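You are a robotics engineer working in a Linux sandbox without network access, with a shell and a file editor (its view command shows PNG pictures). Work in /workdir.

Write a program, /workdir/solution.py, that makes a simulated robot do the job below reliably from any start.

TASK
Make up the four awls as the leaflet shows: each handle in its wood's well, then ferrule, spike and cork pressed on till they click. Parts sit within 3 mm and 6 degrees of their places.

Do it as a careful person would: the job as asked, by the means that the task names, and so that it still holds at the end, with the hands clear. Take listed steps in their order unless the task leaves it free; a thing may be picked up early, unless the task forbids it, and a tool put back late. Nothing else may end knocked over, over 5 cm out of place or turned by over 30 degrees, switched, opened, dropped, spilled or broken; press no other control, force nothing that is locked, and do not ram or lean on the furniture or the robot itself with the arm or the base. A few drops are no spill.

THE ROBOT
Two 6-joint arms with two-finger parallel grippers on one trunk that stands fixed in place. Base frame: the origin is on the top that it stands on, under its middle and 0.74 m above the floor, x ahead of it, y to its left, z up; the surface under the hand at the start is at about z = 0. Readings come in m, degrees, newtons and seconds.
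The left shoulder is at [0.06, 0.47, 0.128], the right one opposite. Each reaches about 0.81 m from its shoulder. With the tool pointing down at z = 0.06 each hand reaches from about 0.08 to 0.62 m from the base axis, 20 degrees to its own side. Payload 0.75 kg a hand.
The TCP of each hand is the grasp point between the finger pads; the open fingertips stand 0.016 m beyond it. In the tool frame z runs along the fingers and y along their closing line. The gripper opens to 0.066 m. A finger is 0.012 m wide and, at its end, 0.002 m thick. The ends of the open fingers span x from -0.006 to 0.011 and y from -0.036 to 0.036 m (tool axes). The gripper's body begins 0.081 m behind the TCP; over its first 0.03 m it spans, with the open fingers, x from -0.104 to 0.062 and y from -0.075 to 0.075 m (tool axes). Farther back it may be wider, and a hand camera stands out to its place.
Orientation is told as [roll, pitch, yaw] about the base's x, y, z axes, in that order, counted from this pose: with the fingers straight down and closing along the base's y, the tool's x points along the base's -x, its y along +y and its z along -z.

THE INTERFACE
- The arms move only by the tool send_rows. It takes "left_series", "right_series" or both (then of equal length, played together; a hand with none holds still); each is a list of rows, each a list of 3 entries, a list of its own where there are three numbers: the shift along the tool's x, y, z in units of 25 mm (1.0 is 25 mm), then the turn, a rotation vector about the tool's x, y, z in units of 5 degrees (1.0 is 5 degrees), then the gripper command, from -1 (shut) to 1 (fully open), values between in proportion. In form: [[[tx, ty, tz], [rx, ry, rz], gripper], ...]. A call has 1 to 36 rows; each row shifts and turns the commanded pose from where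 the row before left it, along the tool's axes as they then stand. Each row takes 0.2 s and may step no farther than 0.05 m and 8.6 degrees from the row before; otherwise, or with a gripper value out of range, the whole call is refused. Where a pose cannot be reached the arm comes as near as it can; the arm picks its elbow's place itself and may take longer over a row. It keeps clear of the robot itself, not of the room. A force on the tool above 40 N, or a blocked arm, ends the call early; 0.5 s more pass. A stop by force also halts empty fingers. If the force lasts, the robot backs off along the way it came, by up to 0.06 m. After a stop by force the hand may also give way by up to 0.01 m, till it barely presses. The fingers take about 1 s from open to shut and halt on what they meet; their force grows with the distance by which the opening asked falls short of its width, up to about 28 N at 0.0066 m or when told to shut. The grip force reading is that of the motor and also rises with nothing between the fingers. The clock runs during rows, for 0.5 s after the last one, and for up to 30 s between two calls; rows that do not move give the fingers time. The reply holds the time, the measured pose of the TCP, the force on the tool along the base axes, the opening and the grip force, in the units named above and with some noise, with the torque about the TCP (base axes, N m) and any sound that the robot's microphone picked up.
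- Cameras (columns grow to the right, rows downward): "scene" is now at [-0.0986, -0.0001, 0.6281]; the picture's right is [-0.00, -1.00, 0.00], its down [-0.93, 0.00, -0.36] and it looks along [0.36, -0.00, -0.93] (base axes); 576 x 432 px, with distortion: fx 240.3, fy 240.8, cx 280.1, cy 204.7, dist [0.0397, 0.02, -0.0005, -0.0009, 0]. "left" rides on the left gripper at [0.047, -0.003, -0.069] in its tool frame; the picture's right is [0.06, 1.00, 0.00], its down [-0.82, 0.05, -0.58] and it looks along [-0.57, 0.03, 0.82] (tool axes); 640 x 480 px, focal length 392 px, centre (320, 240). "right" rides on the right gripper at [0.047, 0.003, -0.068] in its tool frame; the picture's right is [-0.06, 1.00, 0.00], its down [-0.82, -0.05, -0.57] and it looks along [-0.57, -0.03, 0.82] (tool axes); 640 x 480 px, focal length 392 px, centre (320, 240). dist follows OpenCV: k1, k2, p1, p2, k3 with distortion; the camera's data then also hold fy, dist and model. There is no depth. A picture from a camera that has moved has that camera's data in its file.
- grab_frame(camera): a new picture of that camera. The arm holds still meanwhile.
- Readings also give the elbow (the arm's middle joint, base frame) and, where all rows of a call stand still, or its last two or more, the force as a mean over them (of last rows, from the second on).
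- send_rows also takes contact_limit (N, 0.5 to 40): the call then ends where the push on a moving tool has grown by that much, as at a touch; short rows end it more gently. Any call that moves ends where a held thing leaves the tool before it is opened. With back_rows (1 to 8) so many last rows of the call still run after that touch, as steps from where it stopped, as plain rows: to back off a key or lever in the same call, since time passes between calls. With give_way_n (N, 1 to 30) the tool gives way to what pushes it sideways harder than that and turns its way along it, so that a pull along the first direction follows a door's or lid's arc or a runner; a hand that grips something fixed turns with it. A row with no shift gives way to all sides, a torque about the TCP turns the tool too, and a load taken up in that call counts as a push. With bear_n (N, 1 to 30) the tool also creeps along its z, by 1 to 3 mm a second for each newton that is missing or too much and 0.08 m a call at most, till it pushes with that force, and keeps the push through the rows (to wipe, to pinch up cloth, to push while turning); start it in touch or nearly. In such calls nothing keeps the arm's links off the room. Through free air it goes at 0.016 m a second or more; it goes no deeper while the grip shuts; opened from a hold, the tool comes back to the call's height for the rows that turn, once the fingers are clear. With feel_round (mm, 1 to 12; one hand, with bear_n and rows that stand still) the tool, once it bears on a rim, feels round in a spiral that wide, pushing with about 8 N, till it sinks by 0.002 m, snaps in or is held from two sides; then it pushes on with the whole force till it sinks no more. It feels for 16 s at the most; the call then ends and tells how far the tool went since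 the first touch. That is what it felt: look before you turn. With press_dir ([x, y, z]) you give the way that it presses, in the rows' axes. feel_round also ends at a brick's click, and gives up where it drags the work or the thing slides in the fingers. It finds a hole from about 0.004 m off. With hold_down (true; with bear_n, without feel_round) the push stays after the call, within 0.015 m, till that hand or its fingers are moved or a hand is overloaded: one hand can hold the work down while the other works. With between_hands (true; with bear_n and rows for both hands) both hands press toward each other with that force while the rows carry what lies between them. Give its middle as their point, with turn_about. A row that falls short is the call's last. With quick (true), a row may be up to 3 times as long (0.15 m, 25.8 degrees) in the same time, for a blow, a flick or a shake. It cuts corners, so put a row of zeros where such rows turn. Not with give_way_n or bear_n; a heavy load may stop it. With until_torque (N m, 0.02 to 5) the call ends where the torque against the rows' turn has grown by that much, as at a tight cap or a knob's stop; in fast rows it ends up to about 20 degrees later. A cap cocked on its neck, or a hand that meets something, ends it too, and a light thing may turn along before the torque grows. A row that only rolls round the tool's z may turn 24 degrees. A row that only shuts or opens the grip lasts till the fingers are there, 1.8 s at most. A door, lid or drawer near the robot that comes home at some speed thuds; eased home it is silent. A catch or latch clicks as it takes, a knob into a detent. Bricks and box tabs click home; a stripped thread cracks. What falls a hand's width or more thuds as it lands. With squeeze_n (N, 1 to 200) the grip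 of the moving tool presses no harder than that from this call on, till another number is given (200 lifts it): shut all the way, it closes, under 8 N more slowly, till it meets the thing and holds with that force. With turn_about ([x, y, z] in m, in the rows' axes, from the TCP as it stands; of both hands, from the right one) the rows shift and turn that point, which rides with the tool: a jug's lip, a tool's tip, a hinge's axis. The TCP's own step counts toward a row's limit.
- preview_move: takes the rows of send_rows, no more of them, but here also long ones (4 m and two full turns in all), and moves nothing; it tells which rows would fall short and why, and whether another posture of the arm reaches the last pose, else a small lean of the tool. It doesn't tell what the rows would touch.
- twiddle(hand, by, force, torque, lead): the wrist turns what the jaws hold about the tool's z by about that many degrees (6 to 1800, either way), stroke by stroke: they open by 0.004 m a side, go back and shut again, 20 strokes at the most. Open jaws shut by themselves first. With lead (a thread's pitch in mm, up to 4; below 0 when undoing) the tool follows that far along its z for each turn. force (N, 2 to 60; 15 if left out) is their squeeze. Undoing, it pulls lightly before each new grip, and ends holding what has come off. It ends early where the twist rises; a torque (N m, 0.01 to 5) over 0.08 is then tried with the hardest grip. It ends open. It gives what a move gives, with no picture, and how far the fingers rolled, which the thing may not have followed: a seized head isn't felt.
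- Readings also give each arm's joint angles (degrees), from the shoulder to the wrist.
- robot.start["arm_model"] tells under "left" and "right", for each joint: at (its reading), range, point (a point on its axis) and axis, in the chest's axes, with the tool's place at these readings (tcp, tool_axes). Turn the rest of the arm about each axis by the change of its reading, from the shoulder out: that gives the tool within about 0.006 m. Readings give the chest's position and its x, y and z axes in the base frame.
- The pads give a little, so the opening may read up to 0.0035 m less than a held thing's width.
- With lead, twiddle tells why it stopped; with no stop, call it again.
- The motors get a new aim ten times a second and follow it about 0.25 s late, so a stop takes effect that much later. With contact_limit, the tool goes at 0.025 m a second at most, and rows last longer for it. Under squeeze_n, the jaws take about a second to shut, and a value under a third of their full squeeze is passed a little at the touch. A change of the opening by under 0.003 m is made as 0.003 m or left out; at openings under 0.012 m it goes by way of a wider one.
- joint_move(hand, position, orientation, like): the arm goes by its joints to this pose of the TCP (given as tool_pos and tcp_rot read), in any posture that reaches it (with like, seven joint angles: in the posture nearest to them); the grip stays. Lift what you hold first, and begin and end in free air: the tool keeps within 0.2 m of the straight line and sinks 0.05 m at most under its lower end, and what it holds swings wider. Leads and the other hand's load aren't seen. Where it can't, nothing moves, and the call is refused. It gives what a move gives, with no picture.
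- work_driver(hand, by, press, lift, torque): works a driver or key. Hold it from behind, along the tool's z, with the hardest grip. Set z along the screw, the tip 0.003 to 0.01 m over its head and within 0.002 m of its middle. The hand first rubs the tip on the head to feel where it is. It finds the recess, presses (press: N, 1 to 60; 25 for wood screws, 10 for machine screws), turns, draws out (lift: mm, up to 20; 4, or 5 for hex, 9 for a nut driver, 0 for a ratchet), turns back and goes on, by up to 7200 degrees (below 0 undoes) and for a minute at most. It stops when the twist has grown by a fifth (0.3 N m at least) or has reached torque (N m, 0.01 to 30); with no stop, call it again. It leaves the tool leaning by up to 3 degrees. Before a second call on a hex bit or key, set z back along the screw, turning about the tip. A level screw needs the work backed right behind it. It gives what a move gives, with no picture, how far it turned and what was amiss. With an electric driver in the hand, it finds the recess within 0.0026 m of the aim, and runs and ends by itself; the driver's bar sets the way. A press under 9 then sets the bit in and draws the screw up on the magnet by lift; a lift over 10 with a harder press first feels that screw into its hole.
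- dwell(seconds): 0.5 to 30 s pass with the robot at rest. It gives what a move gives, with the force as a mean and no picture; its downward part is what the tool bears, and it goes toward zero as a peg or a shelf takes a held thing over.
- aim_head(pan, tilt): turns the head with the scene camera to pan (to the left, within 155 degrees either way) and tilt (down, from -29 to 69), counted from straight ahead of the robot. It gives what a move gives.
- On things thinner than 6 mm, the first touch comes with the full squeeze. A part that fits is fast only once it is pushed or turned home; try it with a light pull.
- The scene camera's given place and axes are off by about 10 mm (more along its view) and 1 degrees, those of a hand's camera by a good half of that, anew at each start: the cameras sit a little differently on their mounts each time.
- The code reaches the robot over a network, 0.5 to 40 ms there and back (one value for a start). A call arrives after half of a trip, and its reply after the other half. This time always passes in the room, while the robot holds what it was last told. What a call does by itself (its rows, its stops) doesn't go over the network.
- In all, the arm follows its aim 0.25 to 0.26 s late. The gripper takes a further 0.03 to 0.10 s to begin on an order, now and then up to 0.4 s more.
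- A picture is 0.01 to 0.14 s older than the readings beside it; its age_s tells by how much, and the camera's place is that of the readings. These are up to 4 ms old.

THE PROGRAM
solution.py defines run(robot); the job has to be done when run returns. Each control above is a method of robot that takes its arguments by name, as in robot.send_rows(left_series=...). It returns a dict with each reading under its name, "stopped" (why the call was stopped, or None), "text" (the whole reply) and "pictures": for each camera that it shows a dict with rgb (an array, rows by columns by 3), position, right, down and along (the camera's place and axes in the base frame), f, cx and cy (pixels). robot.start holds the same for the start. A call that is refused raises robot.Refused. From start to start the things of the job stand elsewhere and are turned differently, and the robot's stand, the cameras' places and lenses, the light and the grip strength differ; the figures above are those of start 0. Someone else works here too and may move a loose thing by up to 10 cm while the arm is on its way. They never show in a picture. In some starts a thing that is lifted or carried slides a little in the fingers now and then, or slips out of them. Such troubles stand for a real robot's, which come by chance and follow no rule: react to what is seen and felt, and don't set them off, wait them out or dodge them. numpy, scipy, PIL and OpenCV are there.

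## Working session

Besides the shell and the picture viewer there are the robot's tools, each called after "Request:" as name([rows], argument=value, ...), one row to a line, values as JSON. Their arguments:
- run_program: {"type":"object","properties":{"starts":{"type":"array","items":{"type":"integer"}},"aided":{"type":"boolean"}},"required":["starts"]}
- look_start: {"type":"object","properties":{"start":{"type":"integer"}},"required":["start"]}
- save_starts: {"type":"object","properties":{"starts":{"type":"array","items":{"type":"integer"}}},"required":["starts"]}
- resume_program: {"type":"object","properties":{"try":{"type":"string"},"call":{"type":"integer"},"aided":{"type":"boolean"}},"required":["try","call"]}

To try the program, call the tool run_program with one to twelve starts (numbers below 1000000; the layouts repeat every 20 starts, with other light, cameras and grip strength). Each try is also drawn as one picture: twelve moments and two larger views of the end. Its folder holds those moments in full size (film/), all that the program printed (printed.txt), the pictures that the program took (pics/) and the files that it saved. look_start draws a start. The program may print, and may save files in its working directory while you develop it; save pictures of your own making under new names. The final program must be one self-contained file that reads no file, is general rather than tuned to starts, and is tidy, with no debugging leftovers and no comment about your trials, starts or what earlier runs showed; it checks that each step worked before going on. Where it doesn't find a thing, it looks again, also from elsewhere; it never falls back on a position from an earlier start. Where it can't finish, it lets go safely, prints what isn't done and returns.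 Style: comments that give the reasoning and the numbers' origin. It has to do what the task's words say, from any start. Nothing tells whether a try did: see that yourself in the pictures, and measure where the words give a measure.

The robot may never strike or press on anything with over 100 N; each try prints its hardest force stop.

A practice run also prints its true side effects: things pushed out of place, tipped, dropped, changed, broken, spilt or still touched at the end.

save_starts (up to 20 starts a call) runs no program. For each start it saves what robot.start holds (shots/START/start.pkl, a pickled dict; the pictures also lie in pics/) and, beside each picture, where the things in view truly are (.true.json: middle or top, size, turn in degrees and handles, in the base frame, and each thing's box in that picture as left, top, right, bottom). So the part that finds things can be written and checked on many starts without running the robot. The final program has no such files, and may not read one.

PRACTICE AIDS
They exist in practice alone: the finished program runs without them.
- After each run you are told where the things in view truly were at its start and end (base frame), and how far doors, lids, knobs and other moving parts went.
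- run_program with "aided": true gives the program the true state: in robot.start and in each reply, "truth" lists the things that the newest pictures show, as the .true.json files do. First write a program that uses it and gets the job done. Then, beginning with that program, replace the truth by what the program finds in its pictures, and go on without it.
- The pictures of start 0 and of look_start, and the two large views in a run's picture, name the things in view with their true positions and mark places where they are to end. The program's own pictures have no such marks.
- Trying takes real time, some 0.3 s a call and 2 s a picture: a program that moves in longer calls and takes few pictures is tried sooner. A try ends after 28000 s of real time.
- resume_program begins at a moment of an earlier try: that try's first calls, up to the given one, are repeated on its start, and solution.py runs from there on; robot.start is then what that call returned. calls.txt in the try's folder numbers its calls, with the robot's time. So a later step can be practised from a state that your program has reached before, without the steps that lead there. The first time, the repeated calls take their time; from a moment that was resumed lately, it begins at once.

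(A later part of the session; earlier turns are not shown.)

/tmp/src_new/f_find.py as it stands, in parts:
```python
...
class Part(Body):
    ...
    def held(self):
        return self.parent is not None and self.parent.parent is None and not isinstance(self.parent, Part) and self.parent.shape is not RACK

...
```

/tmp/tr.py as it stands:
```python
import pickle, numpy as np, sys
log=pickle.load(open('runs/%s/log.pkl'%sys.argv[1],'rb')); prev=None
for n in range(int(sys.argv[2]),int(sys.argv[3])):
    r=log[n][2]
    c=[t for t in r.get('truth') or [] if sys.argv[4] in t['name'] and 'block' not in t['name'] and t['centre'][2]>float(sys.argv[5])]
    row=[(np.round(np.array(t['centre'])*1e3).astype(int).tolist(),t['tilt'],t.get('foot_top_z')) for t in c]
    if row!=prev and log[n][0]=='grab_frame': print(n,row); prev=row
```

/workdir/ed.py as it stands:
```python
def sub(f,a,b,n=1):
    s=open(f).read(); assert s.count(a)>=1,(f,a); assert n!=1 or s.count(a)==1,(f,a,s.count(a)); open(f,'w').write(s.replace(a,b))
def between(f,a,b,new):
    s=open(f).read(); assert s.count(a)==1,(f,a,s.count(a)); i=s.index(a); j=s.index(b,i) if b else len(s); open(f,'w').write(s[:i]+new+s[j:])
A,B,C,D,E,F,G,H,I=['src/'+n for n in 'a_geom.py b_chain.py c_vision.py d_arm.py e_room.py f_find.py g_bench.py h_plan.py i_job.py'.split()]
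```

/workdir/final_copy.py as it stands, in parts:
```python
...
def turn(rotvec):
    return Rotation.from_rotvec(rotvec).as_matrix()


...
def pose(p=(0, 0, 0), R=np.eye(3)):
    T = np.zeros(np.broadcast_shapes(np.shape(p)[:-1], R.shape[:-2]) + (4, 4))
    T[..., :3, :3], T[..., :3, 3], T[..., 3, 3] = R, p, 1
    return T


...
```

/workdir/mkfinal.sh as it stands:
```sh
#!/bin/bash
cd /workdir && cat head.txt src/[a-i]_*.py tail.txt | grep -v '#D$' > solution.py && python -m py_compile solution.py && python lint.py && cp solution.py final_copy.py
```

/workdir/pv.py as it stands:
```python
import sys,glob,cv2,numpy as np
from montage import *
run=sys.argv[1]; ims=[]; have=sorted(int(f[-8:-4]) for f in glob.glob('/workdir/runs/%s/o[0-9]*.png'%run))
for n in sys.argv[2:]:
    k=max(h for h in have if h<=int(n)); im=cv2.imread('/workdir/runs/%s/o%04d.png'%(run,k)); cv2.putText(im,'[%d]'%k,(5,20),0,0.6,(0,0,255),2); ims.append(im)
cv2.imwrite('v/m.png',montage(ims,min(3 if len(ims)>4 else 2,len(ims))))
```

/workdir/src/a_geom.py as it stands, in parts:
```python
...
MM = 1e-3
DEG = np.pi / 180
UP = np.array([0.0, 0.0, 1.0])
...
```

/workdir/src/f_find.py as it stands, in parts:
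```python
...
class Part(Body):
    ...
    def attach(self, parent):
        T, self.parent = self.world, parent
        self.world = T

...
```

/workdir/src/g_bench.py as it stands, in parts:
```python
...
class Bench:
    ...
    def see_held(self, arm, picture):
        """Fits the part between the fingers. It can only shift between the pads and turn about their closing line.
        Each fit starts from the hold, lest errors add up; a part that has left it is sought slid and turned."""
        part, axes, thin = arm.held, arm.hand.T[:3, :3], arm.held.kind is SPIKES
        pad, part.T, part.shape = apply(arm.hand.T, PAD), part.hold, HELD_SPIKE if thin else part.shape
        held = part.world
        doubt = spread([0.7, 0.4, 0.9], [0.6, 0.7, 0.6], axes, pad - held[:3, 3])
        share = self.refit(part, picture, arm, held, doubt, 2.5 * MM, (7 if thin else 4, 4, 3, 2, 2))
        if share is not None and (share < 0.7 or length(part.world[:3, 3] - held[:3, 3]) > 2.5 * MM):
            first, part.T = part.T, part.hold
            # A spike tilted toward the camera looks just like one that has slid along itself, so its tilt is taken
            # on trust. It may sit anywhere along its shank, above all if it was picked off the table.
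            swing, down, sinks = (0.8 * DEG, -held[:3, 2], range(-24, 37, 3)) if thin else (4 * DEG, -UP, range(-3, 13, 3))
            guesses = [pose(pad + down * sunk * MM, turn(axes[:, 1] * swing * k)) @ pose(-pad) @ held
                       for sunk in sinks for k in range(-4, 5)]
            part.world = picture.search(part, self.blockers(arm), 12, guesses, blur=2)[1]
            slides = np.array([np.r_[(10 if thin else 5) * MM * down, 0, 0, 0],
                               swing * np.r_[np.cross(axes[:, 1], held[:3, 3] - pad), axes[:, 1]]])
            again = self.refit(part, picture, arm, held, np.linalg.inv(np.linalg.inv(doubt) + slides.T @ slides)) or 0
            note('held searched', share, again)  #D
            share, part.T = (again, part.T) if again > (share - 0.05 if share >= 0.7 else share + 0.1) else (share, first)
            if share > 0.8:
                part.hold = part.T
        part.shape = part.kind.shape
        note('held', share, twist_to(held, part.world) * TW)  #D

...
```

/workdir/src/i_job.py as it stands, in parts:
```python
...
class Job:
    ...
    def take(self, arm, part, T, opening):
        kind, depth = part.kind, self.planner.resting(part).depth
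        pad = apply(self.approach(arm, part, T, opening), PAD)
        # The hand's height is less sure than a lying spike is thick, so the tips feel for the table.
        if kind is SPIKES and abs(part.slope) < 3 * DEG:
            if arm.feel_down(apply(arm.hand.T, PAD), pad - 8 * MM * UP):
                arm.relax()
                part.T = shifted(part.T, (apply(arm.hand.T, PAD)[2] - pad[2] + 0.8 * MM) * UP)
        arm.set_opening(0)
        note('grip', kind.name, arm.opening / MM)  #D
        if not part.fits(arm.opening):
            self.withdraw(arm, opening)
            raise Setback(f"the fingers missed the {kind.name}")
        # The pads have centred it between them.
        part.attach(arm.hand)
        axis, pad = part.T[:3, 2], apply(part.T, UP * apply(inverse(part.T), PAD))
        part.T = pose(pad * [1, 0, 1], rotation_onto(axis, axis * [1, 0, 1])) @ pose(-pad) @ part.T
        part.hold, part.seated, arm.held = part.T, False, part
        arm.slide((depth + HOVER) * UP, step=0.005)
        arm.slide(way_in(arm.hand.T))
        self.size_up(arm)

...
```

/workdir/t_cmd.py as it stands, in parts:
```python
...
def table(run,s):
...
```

```bash
cd /workdir && sed -n 98,112p src/f_find.py && cat > /tmp/e.py <<'E'
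from ed import *
sub(G,'''            # A spike tilted toward the camera looks just like one that has slid along itself, so its tilt is taken
            # on trust. It may sit anywhere along its shank, above all if it was picked off the table.
            swing, down, sinks = (0.8 * DEG, -held[:3, 2], range(-24, 37, 3)) if thin else (4 * DEG, -UP, range(-3, 13, 3))
            guesses = [pose(pad + down * sunk * MM, turn(axes[:, 1] * swing * k)) @ pose(-pad) @ held
                       for sunk in sinks for k in range(-4, 5)]
''','''            swing, turns, down, sinks = 4 * DEG, range(-4, 5), -UP, range(-3, 13, 3)
            # A spike tilted toward the camera looks just like one that has slid along itself, so its tilt is taken on trust,
            # the more so if a hole held it upright when it was gripped. It may sit anywhere along its shank.
            if thin:
                swing, turns = (0.4 * DEG, (-3, 0, 3)) if part.drawn else (0.8 * DEG, turns)
                down, sinks = -held[:3, 2], np.arange(-24, 37, 1.5)
            guesses = [pose(pad + down * sunk * MM, turn(axes[:, 1] * swing * k)) @ pose(-pad) @ held
                       for sunk in sinks for k in turns]
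''')
sub(I,'''        # The pads have centred it between them.
        part.attach(arm.hand)
''','''        part.drawn = bool(part.parent)
        # The pads have centred it between them.
        part.attach(arm.hand)
''')
E
./py /tmp/e.py
```

```text
class Part(Body):
    """A thing of the job. Its parent is the hand that holds it, or the block or handle that it sits in."""

    def __init__(self, kind, T, parent=None, wood=None):
        super().__init__(kind.shape, T, parent)
        self.kind, self.wood, self.seated, self.clicked, self.wedged = kind, wood, False, False, False
        self.hold = None  # its pose in the hand, as gripped
        self.makeshift = False  # whether it was pinched just anyhow, to be laid down where it can be gripped
        self.range = 0  # how far off the camera was that placed it; a poor view counts as farther
        self.presses = self.shifts = 0  # how often it has been pressed with the full force, and moved for want of a grip
        self.doubts = 0  # how many pictures in a row have not shown it where it should be

    @property
    def middle(self):
        return apply(self.world, self.kind.middle)
```

```bash
cd /workdir && cat > /tmp/e.py <<'E'
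from ed import *
sub(F,'''        self.makeshift = False  # whether''','''        self.drawn = False  # whether it was gripped where it sat in something
        self.makeshift = False  # whether''')
E
./py /tmp/e.py; ./py /tmp/tr.py 052_start158 310 323 purpleheart 0.03; ./py /tmp/tr.py 052_start161 272 286 blackwood 0.03; ./py pv.py 052_start158 313 315; cp v/m.png v/m1.png;  ./py pv.py 052_start161 276 278; ./py -c "
import cv2,numpy as np
cv2.imwrite('v/m.png',np.vstack([cv2.imread('v/m1.png'),cv2.imread('v/m.png')]))"; grep -v '#D$' src/g_bench.py | grep -n "def see_base" -A42 | cut -d- -f2-
```

```text
310 [([368, -106, 50], 0, [0.01, 0.09])]
273 [([368, 187, 50], 0, [0.01, 0.09])]
278:    def see_base(self, arm, picture, base):
        return self.see_block(arm, picture, base) if base.kind is HOLDER else self.see_awl(arm, picture, base)

    def see(self, arm, part, far):
        """Looks at a part that the hand is coming for, and from afar also at what is around it."""
        picture = self.look(arm)
        if far and part.parent is None:
            part.T = picture.search(part, self.blockers(arm), 6 * MM * picture.f / length(part.middle - picture.eye))[1]
        if far:
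            self.notice(arm, picture, keen=True)
        if part not in self.parts:
            raise Setback(f"the {part.kind.name} was gone")
        if part.parent is None:
            share, part.range = part.fit_on_table(picture, self.blockers(arm)).share, 0.2
        elif part.kind is HANDLES:
            share = self.see_awl(arm, picture, part)
        else:
            base = self.see_base(arm, picture, part.parent)
            share = self.refit(part, picture, arm, part.world, spread([0.4, 0.4, 0.3], 0.7), 4 * MM)
            if not far and share is not None:  # it was there a moment ago
                share = max(share, base or 0)
        part.doubts = part.doubts + 1 if share is not None and share < 0.5 else 0
        # A part that sits in something hardly gets away, so it takes more views to give it up.
        if part.doubts > (2 if part.parent else 0):
            self.forget(part)
        if part.doubts:
            raise Setback(f"the {part.kind.name} was not seen")

    def see_held(self, arm, picture):
        """Fits the part between the fingers. It can only shift between the pads and turn about their closing line.
        Each fit starts from the hold, lest errors add up; a part that has left it is sought slid and turned."""
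        part, axes, thin = arm.held, arm.hand.T[:3, :3], arm.held.kind is SPIKES
        pad, part.T, part.shape = apply(arm.hand.T, PAD), part.hold, HELD_SPIKE if thin else part.shape
        held = part.world
        doubt = spread([0.7, 0.4, 0.9], [0.6, 0.7, 0.6], axes, pad - held[:3, 3])
        share = self.refit(part, picture, arm, held, doubt, 2.5 * MM, (7 if thin else 4, 4, 3, 2, 2))
        if share is not None and (share < 0.7 or length(part.world[:3, 3] - held[:3, 3]) > 2.5 * MM):
            first, part.T = part.T, part.hold
            swing, turns, down, sinks = 4 * DEG, range(-4, 5), -UP, range(-3, 13, 3)
            # A spike tilted toward the camera looks just like one that has slid along itself, so its tilt is taken on trust,
            # the more so if a hole held it upright when it was gripped. It may sit anywhere along its shank.
            if thin:
                swing, turns = (0.4 * DEG, (-3, 0, 3)) if part.drawn else (0.8 * DEG, turns)
```

View /workdir/v/m.png

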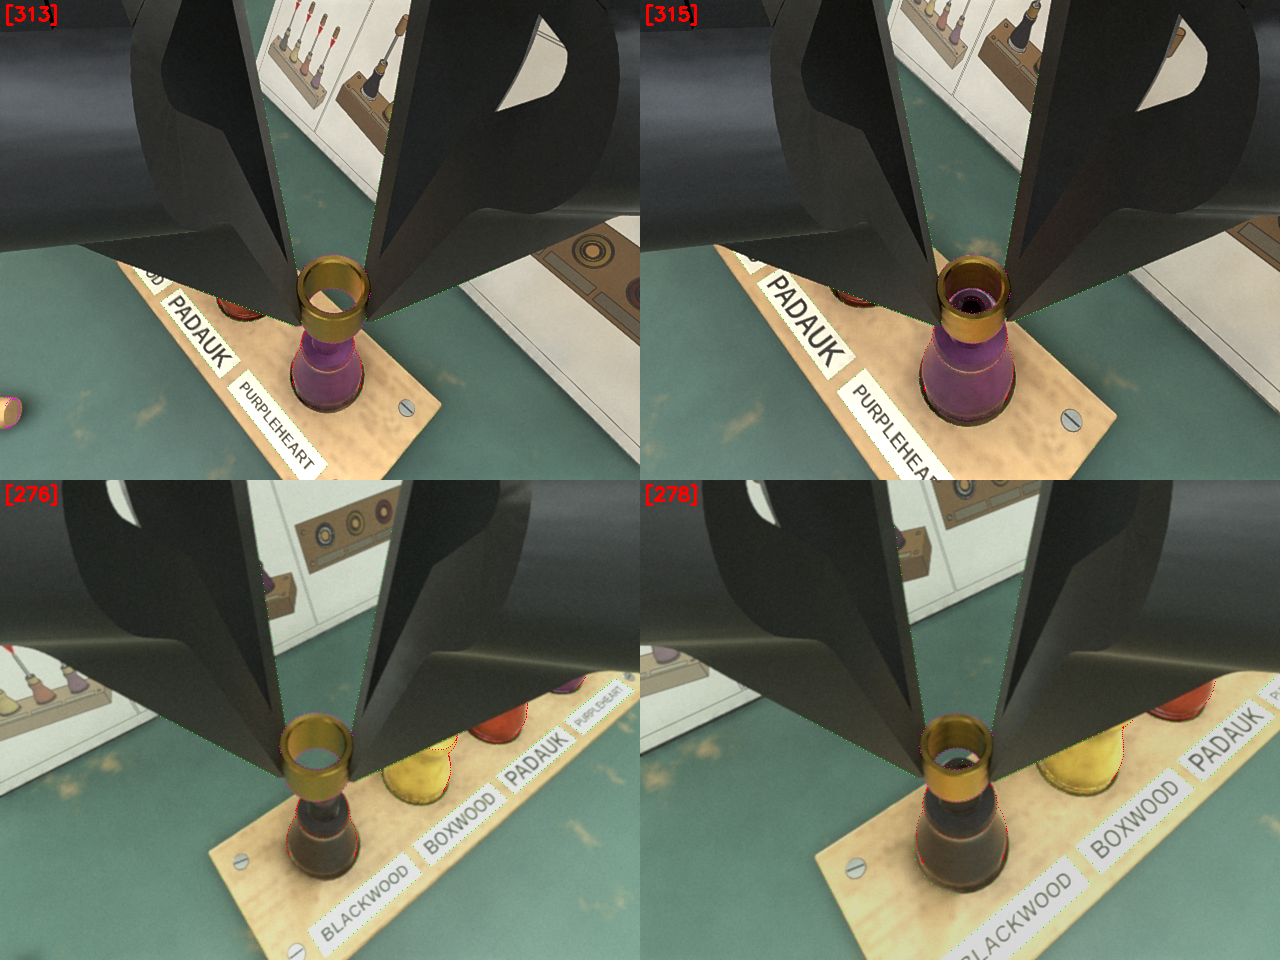

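```bash
cd /workdir && grep -v '#D$' src/g_bench.py | grep -n "def see_awl" -A36 | cut -d- -f2-; grep -h "wedged?" runs/04[89]*/printed.txt runs/05[02]*/printed.txt | awk '{if ($4>0.6 && $4>$3+0.12) print}' | cut -c1-100;  grep -c "wedged?" runs/052*/printed.txt | cut -d: -f2 | tr '\n' ' '; grep -l "did not stand upright" runs/04[89]*/printed.txt runs/05[02]*/printed.txt
```

```text
242:    def see_awl(self, arm, picture, handle):
        """A handle stands upright on its flat foot, with about a millimetre of play in its well. Its pose also takes up
        the hand's error, which is larger where the rack has not been seen. The pictures from one posture add up."""
        if handle in arm.sighted:
            doubt = np.linalg.inv(handle.covariance + np.linalg.inv(spread([0.3, 0.3, 0.15], 0.06)))
        else:
            handle.T = self.socket(handle.wood)
            for part in self.riders(handle):
                if part.clicked:
                    part.T = pose(UP * part.kind.home)
            doubt = spread([0.8, 0.8, 0.3], 0.2) if arm.corrected else spread([1.5, 1.5, 1], 0.35)
        arm.sighted.add(handle)
        share = self.refit(handle, picture, arm, handle.world, doubt, 4 * MM, (5, 4, 3, 2, 2), 12)
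        if share is None:
            return None
        if share < 0.75:
            share = self.see_wedged(arm, picture, handle, share)
        known, handle.wedged = handle.wedged, share < 0.3 or angle_between(handle.world[:3, 2], UP) > 3 * DEG
        if handle.wedged and not known:
            raise Setback("an awl did not stand upright")
        return share

    def see_wedged(self, arm, picture, handle, upright_share):
        """Pushed aside at its top, an awl can stick at 5 to 8 degrees between the walls of its well. Tries
        whether that fits far better."""
        kept, socket, pivot = (handle.T, handle.covariance), self.rack.T @ self.socket(handle.wood), 14 * MM * UP
        guesses = [socket @ pose(pivot + 1.3 * MM * UP, turn(tilt * heading(azimuth))) @ pose(-pivot)
                   for tilt, azimuth in np.radians(grid((4, 7), np.arange(0, 360, 24)))]
        reach = 2.5 * MM * picture.f / length(handle.middle - picture.eye)
        handle.world = picture.search(handle, self.blockers(arm), reach, guesses, blur=2)[1]
        share = self.refit(handle, picture, arm, shifted(socket, 1.3 * MM * UP), spread(1, 5, pivot=pivot), least=40) or 0
        if share > max(0.6, upright_share + 0.12):
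            return share
        handle.T, handle.covariance = kept
        return upright_share

    def see_base(self, arm, picture, base):
[603] wedged? 0.52 0.97 [  0.4 -94.4 -20.9] [-2.5 -5.4]
[693] wedged? 0.57 0.92 [  1.0 -94.4 -21.2] [-3.0 -5.0]
[368] wedged? 0.72 0.86 [  0.7 -94.2 -23.5] [-1.1 -2.0]
[159] wedged? 0.52 0.92 [  0.4  32.9 -21.5] [-2.0 -4.4]
[166] wedged? 0.45 0.76 [  0.4  33.2 -21.2] [-2.2 -4.4]
[490] wedged? 0.66 0.87 [  2.6  94.1 -21.0] [0.4 1.0]
[358] wedged? 0.57 0.82 [  0.7 -32.2 -21.2] [-2.4  2.4]
[315] wedged? 0.65 0.85 [  0.7 -94.9 -21.4] [-2.2 -2.5]
4 0 0 7 2 4 3 2 0 9 0 5 runs/048_start123/printed.txt
runs/049_start134/printed.txt
runs/050_start149/printed.txt
runs/052_start158/printed.txt
runs/052_start161/printed.txt
```

```bash
cd /workdir && cat > /tmp/e.py <<'E'
from ed import *
sub(G,'''        if handle in arm.sighted:
            doubt = np.linalg.inv(handle.cov''','''        sighted = handle in arm.sighted
        if sighted:
            doubt = np.linalg.inv(handle.cov''')
sub(G,'''        if share < 0.75:
            share = self.see_wedged''','''        if share < 0.75 and not (sighted and arm.held):  # a part that has come to hover hides the top, which tells the tilt
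            share = self.see_wedged''')
E
./py /tmp/e.py; ./mkfinal.sh; grep -n "note(\|dbg\|#D\|DEV\|pickle\|open(" solution.py; awk 'length>130' solution.py | wc -l; wc solution.py; tail -8 solution.py; cmp solution.py final_copy.py; grep -n -i "start [0-9]\|trial\|earlier run\|practice" solution.py
```

```text
unused ['BOX_EDGES', 'run']
unused methods []
odd attrs []
0
  2392  17383 134041 solution.py
        self.persist(self.put_down, 4)
        for arm in self.bench.arms:
            self.persist(lambda: self.room.park(arm), 3)
        print("Not done: " + ", ".join(self.undone()) if self.undone() else "All four awls are made up.")


def run(robot):
    Job(robot).run()
```

```bash
cd /workdir && grep -n "BOX_EDGES" solution.py | cut -c1-170; grep -n "BOX_EDGES" *.py src/*.py | grep -v "^solution\|^final_copy" | cut -c1-120
```

```text
865:BOX_EDGES = [(a, a + bit) for bit in (1, 2, 4) for a in range(8) if not a & bit]
869:PALM_POINTS = np.unique(np.vstack([edge_points(box.corners, BOX_EDGES, 0.04) for box in PALM]).round(5), axis=0)
p1.py:5:PALM_POINTS = np.unique(np.vstack([edge_points(box.corners, BOX_EDGES, 0.04) for box in PALM]).round(5), axis=0)
t_palm.py:10:        for a,b in BOX_EDGES: cv2.line(im,tuple(px[a].round().astype(int).tolist()),tuple(px[b].round().ast
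t_palm.py:13:        for a,b in BOX_EDGES+[]: pass
src/e_room.py:10:BOX_EDGES = [(a, a + bit) for bit in (1, 2, 4) for a in range(8) if not a & bit]
src/e_room.py:14:PALM_POINTS = np.unique(np.vstack([edge_points(box.corners, BOX_EDGES, 0.04) for box in PALM]).round(5)
```

Request:
run_program(starts=[164,165,166,167,168,169,170,171,172,173,174,175])

```text
start 164: the program ran to its end; ended at 1484 s after 818 calls; force stops 0; side effects: none; picture: runs/053_start164/film.png
truly, at the start (base frame, m): blackwood handle middle [0.371, 0.37, 0.04], turned 41.0 degrees; boxwood handle middle [0.172, 0.138, 0.04], turned 85.0 degrees; padauk handle middle [0.015, 0.144, 0.04], turned -132.0 degrees; purpleheart handle middle [0.295, 0.307, 0.04], turned 160.0 degrees; brass ferrule middle [0.377, 0.074, 0.007], turned 132.0 degrees; steel spike middle [0.227, -0.166, 0.052], turned 83.0 degrees; cork guard middle [0.039, -0.21, 0.008], turned -43.0 degrees; brass ferrule middle [0.178, -0.029, 0.007], turned -111.0 degrees; steel spike middle [0.222, -0.205, 0.052], turned 83.0 degrees; cork guard middle [0.282, -0.123, 0.008], turned 177.0 degrees; brass ferrule middle [0.311, 0.367, 0.007], turned -20.0 degrees; steel spike middle [0.217, -0.245, 0.052], turned 83.0 degrees; cork guard middle [0.383, 0.121, 0.008], turned 107.0 degrees; brass ferrule middle [0.134, 0.286, 0.007], turned 88.0 degrees; steel spike middle [0.212, -0.285, 0.052], turned 83.0 degrees; cork guard middle [0.349, -0.043, 0.008], turned 133.0 degrees
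truly, at the end (base frame, m): blackwood handle middle [0.268, 0.186, 0.05], turned -11.0 degrees; boxwood handle middle [0.268, 0.122, 0.05], turned 97.0 degrees; padauk handle middle [0.268, 0.058, 0.05], turned -119.0 degrees; purpleheart handle middle [0.268, -0.006, 0.05], turned 125.0 degrees; brass ferrule middle [0.268, 0.058, 0.083], turned 160.0 degrees; steel spike middle [0.268, 0.186, 0.112], turned 126.0 degrees; cork guard middle [0.268, 0.058, 0.153], turned -62.0 degrees; brass ferrule middle [0.268, -0.006, 0.083], turned 141.0 degrees; cork guard middle [0.268, -0.006, 0.153], turned -86.0 degrees; brass ferrule middle [0.268, 0.186, 0.083], turned -45.0 degrees; steel spike middle [0.268, 0.058, 0.112], turned 89.0 degrees; cork guard middle [0.268, 0.186, 0.153], turned 35.0 degrees; brass ferrule middle [0.268, 0.122, 0.083], turned 93.0 degrees; steel spike middle [0.268, 0.122, 0.112], turned 49.0 degrees; cork guard middle [0.268, 0.122, 0.153], turned 23.0 degrees; star knob middle [0.23, -0.52, 0.012], turned 90.0 degrees
All four awls are made up.

start 165: the program ran to its end; ended at 1451 s after 808 calls; force stops 0; side effects: none; picture: runs/053_start165/film.png
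truly, at the start (base frame, m): blackwood handle middle [0.187, 0.273, 0.04], turned -124.0 degrees; boxwood handle middle [0.231, 0.01, 0.04], turned -136.0 degrees; padauk handle middle [0.446, 0.432, 0.04], turned 145.0 degrees; purpleheart handle middle [0.393, 0.293, 0.04], turned -149.0 degrees; brass ferrule middle [0.464, 0.246, 0.007], turned 140.0 degrees; steel spike middle [0.417, -0.28, 0.052], turned 93.0 degrees; cork guard middle [0.11, -0.152, 0.008], turned -109.0 degrees; brass ferrule middle [0.363, 0.225, 0.007], turned -56.0 degrees; steel spike middle [0.419, -0.32, 0.052], turned 93.0 degrees; cork guard middle [0.482, -0.086, 0.008], turned -27.0 degrees; brass ferrule middle [0.278, 0.127, 0.007], turned -18.0 degrees; steel spike middle [0.421, -0.36, 0.052], turned 93.0 degrees; cork guard middle [0.316, -0.2, 0.008], turned 135.0 degrees; brass ferrule middle [0.438, 0.03, 0.007], turned 92.0 degrees; steel spike middle [0.422, -0.4, 0.052], turned 93.0 degrees; cork guard middle [0.263, -0.257, 0.008], turned 74.0 degrees
truly, at the end (base frame, m): blackwood handle middle [0.368, 0.086, 0.05], turned -115.0 degrees; boxwood handle middle [0.368, 0.022, 0.05], turned -108.0 degrees; padauk handle middle [0.368, -0.042, 0.05], turned 92.0 degrees; purpleheart handle middle [0.368, -0.106, 0.05], turned -147.0 degrees; brass ferrule middle [0.368, -0.042, 0.083], turned 111.0 degrees; steel spike middle [0.368, -0.106, 0.112], turned 113.0 degrees; cork guard middle [0.368, 0.022, 0.153], turned -153.0 degrees; brass ferrule middle [0.368, 0.086, 0.083], turned -64.0 degrees; steel spike middle [0.368, -0.042, 0.112], turned 46.0 degrees; cork guard middle [0.368, 0.086, 0.153], turned 38.0 degrees; brass ferrule middle [0.368, -0.106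, 0.083], turned -35.0 degrees; steel spike middle [0.368, 0.022, 0.112], turned 102.0 degrees; cork guard middle [0.368, -0.042, 0.153], turned -101.0 degrees; brass ferrule middle [0.368, 0.022, 0.083], turned 57.0 degrees; steel spike middle [0.368, 0.086, 0.112], turned 105.0 degrees; cork guard middle [0.368, -0.106, 0.153], turned -85.0 degrees
Setback: the ferrule was not seen
All four awls are made up.

start 166: the program ran to its end; ended at 1684 s after 910 calls; force stops 0; side effects: none; picture: runs/053_start166/film.png
truly, at the start (base frame, m): blackwood handle middle [0.443, 0.298, 0.04], turned 68.0 degrees; boxwood handle middle [0.36, -0.116, 0.04], turned 103.0 degrees; padauk handle middle [0.085, 0.029, 0.04], turned 83.0 degrees; purpleheart handle middle [0.164, 0.342, 0.04], turned 113.0 degrees; brass ferrule middle [0.182, 0.234, 0.007], turned 158.0 degrees; steel spike middle [0.211, -0.251, 0.052], turned 69.0 degrees; cork guard middle [0.31, 0.034, 0.008], turned 71.0 degrees; brass ferrule middle [0.118, 0.193, 0.007], turned -156.0 degrees; steel spike middle [0.197, -0.288, 0.052], turned 69.0 degrees; cork guard middle [0.174, -0.091, 0.008], turned -62.0 degrees; brass ferrule middle [0.181, 0.167, 0.007], turned 115.0 degrees; steel spike middle [0.183, -0.326, 0.052], turned 69.0 degrees; cork guard middle [0.141, -0.136, 0.008], turned -108.0 degrees; brass ferrule middle [0.351, 0.117, 0.007], turned 46.0 degrees; steel spike middle [0.169, -0.363, 0.052], turned 69.0 degrees; cork guard middle [0.349, -0.174, 0.008], turned -73.0 degrees
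truly, at the end (base frame, m): blackwood handle middle [0.268, 0.086, 0.05], turned 32.0 degrees; boxwood handle middle [0.268, 0.022, 0.05], turned 129.0 degrees; padauk handle middle [0.268, -0.042, 0.05], turned 61.0 degrees; purpleheart handle middle [0.268, -0.106, 0.05], turned -126.0 degrees; brass ferrule middle [0.268, 0.086, 0.083], turned 164.0 degrees; steel spike middle [0.268, 0.086, 0.112], turned -154.0 degrees; cork guard middle [0.268, 0.022, 0.153], turned 31.0 degrees; brass ferrule middle [0.268, 0.022, 0.083], turned -92.0 degrees; steel spike middle [0.268, 0.022, 0.112], turned 73.0 degrees; cork guard middle [0.268, 0.086, 0.153], turned -73.0 degrees; brass ferrule middle [0.268, -0.042, 0.083], turned -159.0 degrees; steel spike middle [0.268, -0.042, 0.112], turned 66.0 degrees; cork guard middle [0.268, -0.106, 0.153], turned -38.0 degrees; brass ferrule middle [0.268, -0.106, 0.083], turned 54.0 degrees; steel spike middle [0.268, -0.106, 0.112], turned 72.0 degrees; cork guard middle [0.268, -0.042, 0.153], turned -31.0 degrees
Setback: stopped in row 6 (left hand): the held thing left the tool; the commanded pose is now the measured one
Setback: the ferrule was not seen
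All four awls are made up.

start 167: the program ran to its end; ended at 1413 s after 794 calls; force stops 0; side effects: none; picture: runs/053_start167/film.png
truly, at the start (base frame, m): blackwood handle middle [0.106, 0.21, 0.04], turned 97.0 degrees; boxwood handle middle [0.232, 0.41, 0.04], turned -36.0 degrees; padauk handle middle [0.358, 0.32, 0.04], turned -109.0 degrees; purpleheart handle middle [0.258, 0.346, 0.04], turned 37.0 degrees; brass ferrule middle [0.182, 0.078, 0.007], turned -108.0 degrees; steel spike middle [0.371, -0.07, 0.052], turned 65.0 degrees; cork guard middle [0.325, -0.313, 0.008], turned 98.0 degrees; brass ferrule middle [0.053, 0.21, 0.007], turned 64.0 degrees; steel spike middle [0.354, -0.106, 0.052], turned 65.0 degrees; cork guard middle [0.282, -0.25, 0.008], turned 30.0 degrees; brass ferrule middle [0.049, 0.064, 0.007], turned 168.0 degrees; steel spike middle [0.337, -0.142, 0.052], turned 65.0 degrees; cork guard middle [0.332, -0.001, 0.008], turned -39.0 degrees; brass ferrule middle [0.391, 0.17, 0.007], turned 4.0 degrees; steel spike middle [0.32, -0.179, 0.052], turned 65.0 degrees; cork guard middle [0.35, -0.242, 0.008], turned -141.0 degrees
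truly, at the end (base frame, m): blackwood handle middle [0.268, 0.236, 0.05], turned 172.0 degrees; boxwood handle middle [0.268, 0.172, 0.05], turned -69.0 degrees; padauk handle middle [0.268, 0.108, 0.05], turned -139.0 degrees; purpleheart handle middle [0.268, 0.044, 0.05], turned 5.0 degrees; brass ferrule middle [0.268, 0.236, 0.083], turned 25.0 degrees; steel spike middle [0.268, 0.236, 0.112], turned 82.0 degrees; cork guard middle [0.268, 0.044, 0.153], turned -41.0 degrees; brass ferrule middle [0.268, 0.172, 0.083], turned 158.0 degrees; steel spike middle [0.268, 0.172, 0.112], turned 106.0 degrees; cork guard middle [0.268, 0.172, 0.153], turned -85.0 degrees; brass ferrule middle [0.268, 0.044, 0.083], turned -148.0 degrees; steel spike middle [0.268, 0.044, 0.112], turned 89.0 degrees; cork guard middle [0.268, 0.236, 0.153], turned 53.0 degrees; brass ferrule middle [0.268, 0.108, 0.083], turned 99.0 degrees; steel spike middle [0.268, 0.108, 0.112], turned 86.0 degrees; cork guard middle [0.268, 0.108, 0.153], turned -91.0 degrees
All four awls are made up.

start 168: the program ran to its end; ended at 1531 s after 846 calls; force stops 0; side effects: none; picture: runs/053_start168/film.png
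truly, at the start (base frame, m): blackwood handle middle [0.212, 0.452, 0.04], turned -88.0 degrees; boxwood handle middle [0.216, 0.185, 0.04], turned 17.0 degrees; padauk handle middle [0.365, 0.144, 0.04], turned 136.0 degrees; purpleheart handle middle [0.311, 0.299, 0.04], turned -81.0 degrees; brass ferrule middle [0.395, 0.067, 0.007], turned 81.0 degrees; steel spike middle [0.384, -0.151, 0.052], turned 110.0 degrees; cork guard middle [0.433, 0.194, 0.008], turned -150.0 degrees; brass ferrule middle [0.051, 0.201, 0.007], turned 23.0 degrees; steel spike middle [0.398, -0.189, 0.052], turned 110.0 degrees; cork guard middle [0.317, -0.094, 0.008], turned 123.0 degrees; brass ferrule middle [0.122, 0.061, 0.007], turned 142.0 degrees; steel spike middle [0.411, -0.226, 0.052], turned 110.0 degrees; cork guard middle [0.19, -0.363, 0.008], turned -10.0 degrees; brass ferrule middle [0.234, 0.132, 0.007], turned -63.0 degrees; steel spike middle [0.425, -0.264, 0.052], turned 110.0 degrees; cork guard middle [0.438, 0.05, 0.008], turned 57.0 degrees
truly, at the end (base frame, m): blackwood handle middle [0.318, 0.186, 0.05], turned -123.0 degrees; boxwood handle middle [0.318, 0.122, 0.05], turned 23.0 degrees; padauk handle middle [0.318, 0.058, 0.05], turned 131.0 degrees; purpleheart handle middle [0.318, -0.006, 0.05], turned -108.0 degrees; brass ferrule middle [0.318, 0.058, 0.083], turned -162.0 degrees; steel spike middle [0.318, 0.186, 0.112], turned 150.0 degrees; cork guard middle [0.318, 0.122, 0.153], turned 28.0 degrees; brass ferrule middle [0.318, 0.186, 0.083], turned 25.0 degrees; cork guard middle [0.318, -0.006, 0.153], turned -48.0 degrees; brass ferrule middle [0.318, 0.122, 0.083], turned -110.0 degrees; steel spike middle [0.318, 0.058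, 0.112], turned 106.0 degrees; cork guard middle [0.318, 0.058, 0.153], turned -89.0 degrees; brass ferrule middle [0.318, -0.006, 0.083], turned -108.0 degrees; steel spike middle [0.318, 0.122, 0.112], turned 111.0 degrees; cork guard middle [0.318, 0.186, 0.153], turned 39.0 degrees; star knob middle [0.28, -0.52, 0.012], turned 90.0 degrees
All four awls are made up.

start 169: the program ran to its end; ended at 1578 s after 859 calls; force stops 0; side effects: none; picture: runs/053_start169/film.png
truly, at the start (base frame, m): blackwood handle middle [0.402, 0.29, 0.04], turned -149.0 degrees; boxwood handle middle [0.153, 0.329, 0.04], turned -172.0 degrees; padauk handle middle [0.244, 0.329, 0.04], turned -123.0 degrees; purpleheart handle middle [0.46, 0.075, 0.04], turned -101.0 degrees; brass ferrule middle [0.46, 0.393, 0.007], turned 6.0 degrees; steel spike middle [0.458, -0.167, 0.052], turned 63.0 degrees; cork guard middle [0.124, -0.199, 0.008], turned 99.0 degrees; brass ferrule middle [0.152, 0.07, 0.007], turned -75.0 degrees; steel spike middle [0.44, -0.203, 0.052], turned 63.0 degrees; cork guard middle [0.559, -0.313, 0.008], turned -30.0 degrees; brass ferrule middle [0.18, 0.114, 0.007], turned 125.0 degrees; steel spike middle [0.422, -0.239, 0.052], turned 63.0 degrees; cork guard middle [0.225, -0.096, 0.008], turned 14.0 degrees; brass ferrule middle [0.436, 0.236, 0.007], turned 69.0 degrees; steel spike middle [0.404, -0.274, 0.052], turned 63.0 degrees; cork guard middle [0.493, -0.009, 0.008], turned 118.0 degrees
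truly, at the end (base frame, m): blackwood handle middle [0.368, 0.186, 0.05], turned -159.0 degrees; boxwood handle middle [0.368, 0.122, 0.05], turned -171.0 degrees; padauk handle middle [0.368, 0.058, 0.05], turned -138.0 degrees; purpleheart handle middle [0.368, -0.006, 0.05], turned -118.0 degrees; brass ferrule middle [0.368, 0.122, 0.083], turned -32.0 degrees; cork guard middle [0.368, 0.122, 0.153], turned -165.0 degrees; brass ferrule middle [0.368, -0.006, 0.083], turned -1.0 degrees; steel spike middle [0.368, -0.006, 0.112], turned 91.0 degrees; cork guard middle [0.368, -0.006, 0.153], turned -30.0 degrees; brass ferrule middle [0.368, 0.186, 0.083], turned 168.0 degrees; cork guard middle [0.368, 0.058, 0.153], turned -151.0 degrees; brass ferrule middle [0.368, 0.058, 0.083], turned 16.0 degrees; cork guard middle [0.368, 0.186, 0.153], turned 50.0 degrees; star knob middle [0.33, -0.52, 0.012], turned 90.0 degrees; maple segment middle [0.25, -0.625, 0.011], turned -88.0 degrees; padauk segment middle [0.325, -0.625, 0.011], turned -93.0 degrees
Setback: the ferrule was not seen
Setback: the cork slid in the fingers
Setback: stopped in row 14 (right hand): the held thing left the tool; the commanded pose is now the measured one
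All four awls are made up.

start 170: the program ran to its end; ended at 1527 s after 842 calls; force stops 0; side effects: none; picture: runs/053_start170/film.png
truly, at the start (base frame, m): blackwood handle middle [0.211, 0.146, 0.04], turned -34.0 degrees; boxwood handle middle [0.349, 0.279, 0.04], turned 2.0 degrees; padauk handle middle [0.212, 0.236, 0.04], turned -86.0 degrees; purpleheart handle middle [0.19, 0.412, 0.04], turned 92.0 degrees; brass ferrule middle [0.381, 0.053, 0.007], turned -94.0 degrees; steel spike middle [0.235, -0.174, 0.052], turned 108.0 degrees; cork guard middle [0.259, -0.041, 0.008], turned -180.0 degrees; brass ferrule middle [0.401, 0.175, 0.007], turned -52.0 degrees; steel spike middle [0.247, -0.212, 0.052], turned 108.0 degrees; cork guard middle [0.42, -0.106, 0.008], turned 21.0 degrees; brass ferrule middle [0.458, 0.383, 0.007], turned 103.0 degrees; steel spike middle [0.259, -0.25, 0.052], turned 108.0 degrees; cork guard middle [0.207, 0.076, 0.008], turned 114.0 degrees; brass ferrule middle [0.367, -0.169, 0.007], turned -86.0 degrees; steel spike middle [0.271, -0.289, 0.052], turned 108.0 degrees; cork guard middle [0.34, -0.34, 0.008], turned -162.0 degrees
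truly, at the end (base frame, m): blackwood handle middle [0.318, 0.186, 0.05], turned -17.0 degrees; boxwood handle middle [0.318, 0.122, 0.05], turned -12.0 degrees; padauk handle middle [0.318, 0.058, 0.05], turned -86.0 degrees; purpleheart handle middle [0.318, -0.006, 0.05], turned -69.0 degrees; brass ferrule middle [0.318, 0.186, 0.083], turned -121.0 degrees; steel spike middle [0.318, 0.186, 0.112], turned 171.0 degrees; cork guard middle [0.318, 0.122, 0.153], turned 28.0 degrees; brass ferrule middle [0.318, 0.058, 0.083], turned 37.0 degrees; steel spike middle [0.318, -0.006, 0.112], turned 109.0 degrees; cork guard middle [0.318, 0.186, 0.153], turned -112.0 degrees; brass ferrule middle [0.318, 0.122, 0.083], turned 65.0 degrees; steel spike middle [0.318, 0.058, 0.112], turned 102.0 degrees; cork guard middle [0.318, 0.058, 0.153], turned 40.0 degrees; brass ferrule middle [0.318, -0.006, 0.083], turned -70.0 degrees; steel spike middle [0.318, 0.122, 0.112], turned 99.0 degrees; cork guard middle [0.318, -0.006, 0.153], turned -94.0 degrees
Setback: the ferrule was not seen
Setback: the cork was not where it had been
All four awls are made up.

start 171: the program ran to its end; ended at 2053 s after 1103 calls; force stops 0; side effects: none; picture: runs/053_start171/film.png
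truly, at the start (base frame, m): blackwood handle middle [0.282, 0.265, 0.04], turned 5.0 degrees; boxwood handle middle [0.442, 0.331, 0.04], turned 98.0 degrees; padauk handle middle [0.189, 0.314, 0.04], turned 84.0 degrees; purpleheart handle middle [0.473, 0.15, 0.04], turned 1.0 degrees; brass ferrule middle [0.277, 0.132, 0.007], turned -159.0 degrees; steel spike middle [0.439, -0.165, 0.052], turned 75.0 degrees; cork guard middle [0.19, 0.069, 0.008], turned -79.0 degrees; brass ferrule middle [0.281, 0.06, 0.007], turned -95.0 degrees; steel spike middle [0.429, -0.204, 0.052], turned 75.0 degrees; cork guard middle [0.351, -0.332, 0.008], turned 118.0 degrees; brass ferrule middle [0.266, 0.441, 0.007], turned 170.0 degrees; steel spike middle [0.418, -0.243, 0.052], turned 75.0 degrees; cork guard middle [0.418, -0.095, 0.008], turned 71.0 degrees; brass ferrule middle [0.44, 0.053, 0.007], turned 105.0 degrees; steel spike middle [0.408, -0.282, 0.052], turned 75.0 degrees; cork guard middle [0.246, -0.021, 0.008], turned 107.0 degrees
truly, at the end (base frame, m): blackwood handle middle [0.368, 0.186, 0.05], turned 4.0 degrees; boxwood handle middle [0.368, 0.122, 0.05], turned 75.0 degrees; padauk handle middle [0.368, 0.058, 0.05], turned 89.0 degrees; purpleheart handle middle [0.368, -0.006, 0.05], turned -23.0 degrees; brass ferrule middle [0.368, 0.186, 0.083], turned 177.0 degrees; steel spike middle [0.368, 0.186, 0.112], turned 172.0 degrees; cork guard middle [0.368, 0.058, 0.153], turned -69.0 degrees; brass ferrule middle [0.368, 0.058, 0.083], turned -119.0 degrees; steel spike middle [0.368, 0.058, 0.112], turned 54.0 degrees; cork guard middle [0.368, 0.122, 0.153], turned -91.0 degrees; brass ferrule middle [0.368, 0.122, 0.083],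 turned 133.0 degrees; steel spike middle [0.368, 0.122, 0.112], turned 8.0 degrees; cork guard middle [0.368, -0.006, 0.153], turned 159.0 degrees; brass ferrule middle [0.368, -0.006, 0.083], turned 161.0 degrees; steel spike middle [0.368, -0.006, 0.112], turned 15.0 degrees; cork guard middle [0.368, 0.186, 0.153], turned 39.0 degrees
Setback: the spike did not come to rest in its place
While backing off: a pose was beyond the joints' limits
Setback: the spike slid in the fingers
Setback: the spike did not come to rest in its place
Setback: the spike did not come to rest in its place
Setback: a pose was beyond the joints' limits
Setback: an awl did not stand upright
Setback: the spike was not seen
Setback: an awl did not stand upright
Setback: the spike was not seen
Setback: the spike was not seen
Setback: an awl did not stand upright
Setback: the fingers missed the spike
Setback: the spike was not seen
All four awls are made up.

start 172: the program ran to its end; ended at 1447 s after 813 calls; force stops 0; side effects: none; picture: runs/053_start172/film.png
truly, at the start (base frame, m): blackwood handle middle [0.555, 0.36, 0.04], turned -131.0 degrees; boxwood handle middle [0.204, 0.206, 0.04], turned 152.0 degrees; padauk handle middle [0.336, 0.469, 0.04], turned -163.0 degrees; purpleheart handle middle [0.226, 0.374, 0.04], turned 87.0 degrees; brass ferrule middle [0.153, 0.291, 0.007], turned 74.0 degrees; steel spike middle [0.381, -0.082, 0.052], turned 83.0 degrees; cork guard middle [0.225, -0.19, 0.008], turned 13.0 degrees; brass ferrule middle [0.365, 0.32, 0.007], turned 24.0 degrees; steel spike middle [0.376, -0.122, 0.052], turned 83.0 degrees; cork guard middle [0.198, -0.104, 0.008], turned 179.0 degrees; brass ferrule middle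 [0.272, -0.048, 0.007], turned -157.0 degrees; steel spike middle [0.371, -0.161, 0.052], turned 83.0 degrees; cork guard middle [0.137, -0.025, 0.008], turned -41.0 degrees; brass ferrule middle [0.307, 0.408, 0.007], turned 30.0 degrees; steel spike middle [0.366, -0.201, 0.052], turned 83.0 degrees; cork guard middle [0.185, -0.275, 0.008], turned -176.0 degrees
truly, at the end (base frame, m): blackwood handle middle [0.318, 0.236, 0.05], turned 51.0 degrees; boxwood handle middle [0.318, 0.172, 0.05], turned 162.0 degrees; padauk handle middle [0.318, 0.108, 0.05], turned 153.0 degrees; purpleheart handle middle [0.318, 0.044, 0.05], turned 55.0 degrees; brass ferrule middle [0.318, 0.236, 0.083], turned 94.0 degrees; steel spike middle [0.318, 0.236, 0.112], turned 97.0 degrees; cork guard middle [0.318, 0.044, 0.153], turned -58.0 degrees; brass ferrule middle [0.318, 0.044, 0.083], turned 48.0 degrees; steel spike middle [0.318, 0.172, 0.112], turned 115.0 degrees; cork guard middle [0.318, 0.108, 0.153], turned 147.0 degrees; brass ferrule middle [0.318, 0.108, 0.083], turned -126.0 degrees; steel spike middle [0.318, 0.044, 0.112], turned 102.0 degrees; cork guard middle [0.318, 0.172, 0.153], turned -84.0 degrees; brass ferrule middle [0.318, 0.172, 0.083], turned -4.0 degrees; steel spike middle [0.318, 0.108, 0.112], turned 80.0 degrees; cork guard middle [0.318, 0.236, 0.153], turned 56.0 degrees
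All four awls are made up.

start 173: the program ran to its end; ended at 1627 s after 869 calls; force stops 0; side effects: none; picture: runs/053_start173/film.png
truly, at the start (base frame, m): blackwood handle middle [0.132, 0.093, 0.04], turned -131.0 degrees; boxwood handle middle [0.364, -0.016, 0.04], turned -21.0 degrees; padauk handle middle [0.195, 0.157, 0.04], turned 37.0 degrees; purpleheart handle middle [0.263, 0.296, 0.04], turned 110.0 degrees; brass ferrule middle [0.179, -0.126, 0.007], turned -154.0 degrees; steel spike middle [0.244, -0.205, 0.052], turned 89.0 degrees; cork guard middle [0.153, 0.008, 0.008], turned -4.0 degrees; brass ferrule middle [0.355, 0.105, 0.007], turned -92.0 degrees; steel spike middle [0.243, -0.245, 0.052], turned 89.0 degrees; cork guard middle [0.346, -0.088, 0.008], turned 8.0 degrees; brass ferrule middle [0.092, 0.192, 0.007], turned 12.0 degrees; steel spike middle [0.243, -0.285, 0.052], turned 89.0 degrees; cork guard middle [0.145, -0.339, 0.008], turned -135.0 degrees; brass ferrule middle [0.336, -0.138, 0.007], turned -30.0 degrees; steel spike middle [0.242, -0.325, 0.052], turned 89.0 degrees; cork guard middle [0.14, -0.041, 0.008], turned 132.0 degrees
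truly, at the end (base frame, m): blackwood handle middle [0.268, 0.086, 0.05], turned -65.0 degrees; boxwood handle middle [0.268, 0.022, 0.05], turned -7.0 degrees; padauk handle middle [0.268, -0.042, 0.05], turned 50.0 degrees; purpleheart handle middle [0.268, -0.106, 0.05], turned 81.0 degrees; brass ferrule middle [0.268, -0.042, 0.083], turned 92.0 degrees; cork guard middle [0.268, 0.086, 0.153], turned 30.0 degrees; brass ferrule middle [0.268, 0.022, 0.083], turned -2.0 degrees; cork guard middle [0.268, -0.042, 0.153], turned -29.0 degrees; brass ferrule middle [0.268, 0.086, 0.083], turned 94.0 degrees; steel spike middle [0.268, 0.022, 0.112], turned 67.0 degrees; cork guard middle [0.268, -0.106, 0.153], turned -42.0 degrees; brass ferrule middle [0.268, -0.106, 0.083], turned -133.0 degrees; steel spike middle [0.268, 0.086, 0.112], turned 71.0 degrees; cork guard middle [0.268, 0.022, 0.153], turned 36.0 degrees; star knob middle [0.23, -0.62, 0.012], turned 90.0 degrees; drilled spike block middle [0.242, -0.266, 0.014], turned -90.0 degrees
All four awls are made up.

start 174: the program ran to its end; ended at 1618 s after 869 calls; force stops 0; side effects: none; picture: runs/053_start174/film.png
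truly, at the start (base frame, m): blackwood handle middle [0.318, 0.258, 0.04], turned 23.0 degrees; boxwood handle middle [0.452, -0.081, 0.04], turned 9.0 degrees; padauk handle middle [0.384, 0.182, 0.04], turned -139.0 degrees; purpleheart handle middle [0.284, 0.419, 0.04], turned 128.0 degrees; brass ferrule middle [0.426, -0.018, 0.007], turned 155.0 degrees; steel spike middle [0.328, -0.255, 0.052], turned 60.0 degrees; cork guard middle [0.137, -0.123, 0.008], turned -175.0 degrees; brass ferrule middle [0.445, 0.06, 0.007], turned -117.0 degrees; steel spike middle [0.308, -0.289, 0.052], turned 60.0 degrees; cork guard middle [0.492, -0.193, 0.008], turned -19.0 degrees; brass ferrule middle [0.16, 0.096, 0.007], turned -131.0 degrees; steel spike middle [0.288, -0.324, 0.052], turned 60.0 degrees; cork guard middle [0.469, -0.132, 0.008], turned -29.0 degrees; brass ferrule middle [0.483, 0.133, 0.007], turned 49.0 degrees; steel spike middle [0.268, -0.358, 0.052], turned 60.0 degrees; cork guard middle [0.555, -0.385, 0.008], turned 123.0 degrees
truly, at the end (base frame, m): blackwood handle middle [0.368, 0.086, 0.05], turned 11.0 degrees; boxwood handle middle [0.368, 0.022, 0.05], turned 24.0 degrees; padauk handle middle [0.368, -0.042, 0.05], turned -151.0 degrees; purpleheart handle middle [0.368, -0.106, 0.05], turned 29.0 degrees; brass ferrule middle [0.368, -0.106, 0.083], turned 180.0 degrees; cork guard middle [0.368, 0.022, 0.153], turned 68.0 degrees; brass ferrule middle [0.368, 0.022, 0.083], turned -176.0 degrees; cork guard middle [0.368, 0.086, 0.153], turned 49.0 degrees; brass ferrule middle [0.368, 0.086, 0.083], turned -61.0 degrees; steel spike middle [0.368, 0.022, 0.112], turned 94.0 degrees; cork guard middle [0.368, -0.106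, 0.153], turned -41.0 degrees; brass ferrule middle [0.368, -0.042, 0.083], turned 30.0 degrees; steel spike middle [0.368, 0.086, 0.112], turned 47.0 degrees; cork guard middle [0.368, -0.042, 0.153], turned -178.0 degrees; star knob middle [0.33, -0.62, 0.012], turned 90.0 degrees; drilled spike block middle [0.297, -0.308, 0.014], turned -120.0 degrees
Setback: the ferrule was not seen
All four awls are made up.

start 175: the program ran to its end; ended at 1504 s after 836 calls; force stops 0; side effects: none; picture: runs/053_start175/film.png
truly, at the start (base frame, m): blackwood handle middle [0.173, 0.084, 0.04], turned -119.0 degrees; boxwood handle middle [0.293, 0.334, 0.04], turned 151.0 degrees; padauk handle middle [0.212, 0.407, 0.04], turned -23.0 degrees; purpleheart handle middle [0.217, 0.274, 0.04], turned 55.0 degrees; brass ferrule middle [0.217, 0.225, 0.007], turned 20.0 degrees; steel spike middle [0.334, -0.186, 0.052], turned 114.0 degrees; cork guard middle [0.087, -0.267, 0.008], turned 94.0 degrees; brass ferrule middle [0.466, 0.249, 0.007], turned -16.0 degrees; steel spike middle [0.35, -0.222, 0.052], turned 114.0 degrees; cork guard middle [0.091, -0.107, 0.008], turned 115.0 degrees; brass ferrule middle [0.193, 0.178, 0.007], turned 9.0 degrees; steel spike middle [0.366, -0.259, 0.052], turned 114.0 degrees; cork guard middle [0.267, -0.269, 0.008], turned -51.0 degrees; brass ferrule middle [0.215, -0.086, 0.007], turned 119.0 degrees; steel spike middle [0.382, -0.296, 0.052], turned 114.0 degrees; cork guard middle [0.215, -0.163, 0.008], turned 48.0 degrees
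truly, at the end (base frame, m): blackwood handle middle [0.318, 0.136, 0.05], turned -51.0 degrees; boxwood handle middle [0.318, 0.072, 0.05], turned 125.0 degrees; padauk handle middle [0.318, 0.008, 0.05], turned -60.0 degrees; purpleheart handle middle [0.318, -0.056, 0.05], turned 47.0 degrees; brass ferrule middle [0.318, 0.072, 0.083], turned 32.0 degrees; steel spike middle [0.318, -0.056, 0.112], turned 124.0 degrees; cork guard middle [0.318, 0.136, 0.153], turned 43.0 degrees; brass ferrule middle [0.318, 0.008, 0.083], turned -44.0 degrees; steel spike middle [0.318, 0.008, 0.112], turned 80.0 degrees; cork guard middle [0.318, 0.008, 0.153], turned -155.0 degrees; brass ferrule middle [0.318, 0.136, 0.083], turned 75.0 degrees; steel spike middle [0.318, 0.072, 0.112], turned 105.0 degrees; cork guard middle [0.318, -0.056, 0.153], turned -38.0 degrees; brass ferrule middle [0.318, -0.056, 0.083], turned 133.0 degrees; steel spike middle [0.318, 0.136, 0.112], turned 112.0 degrees; cork guard middle [0.318, 0.072, 0.153], turned -67.0 degrees
Setback: the ferrule was not seen
All four awls are made up.
```

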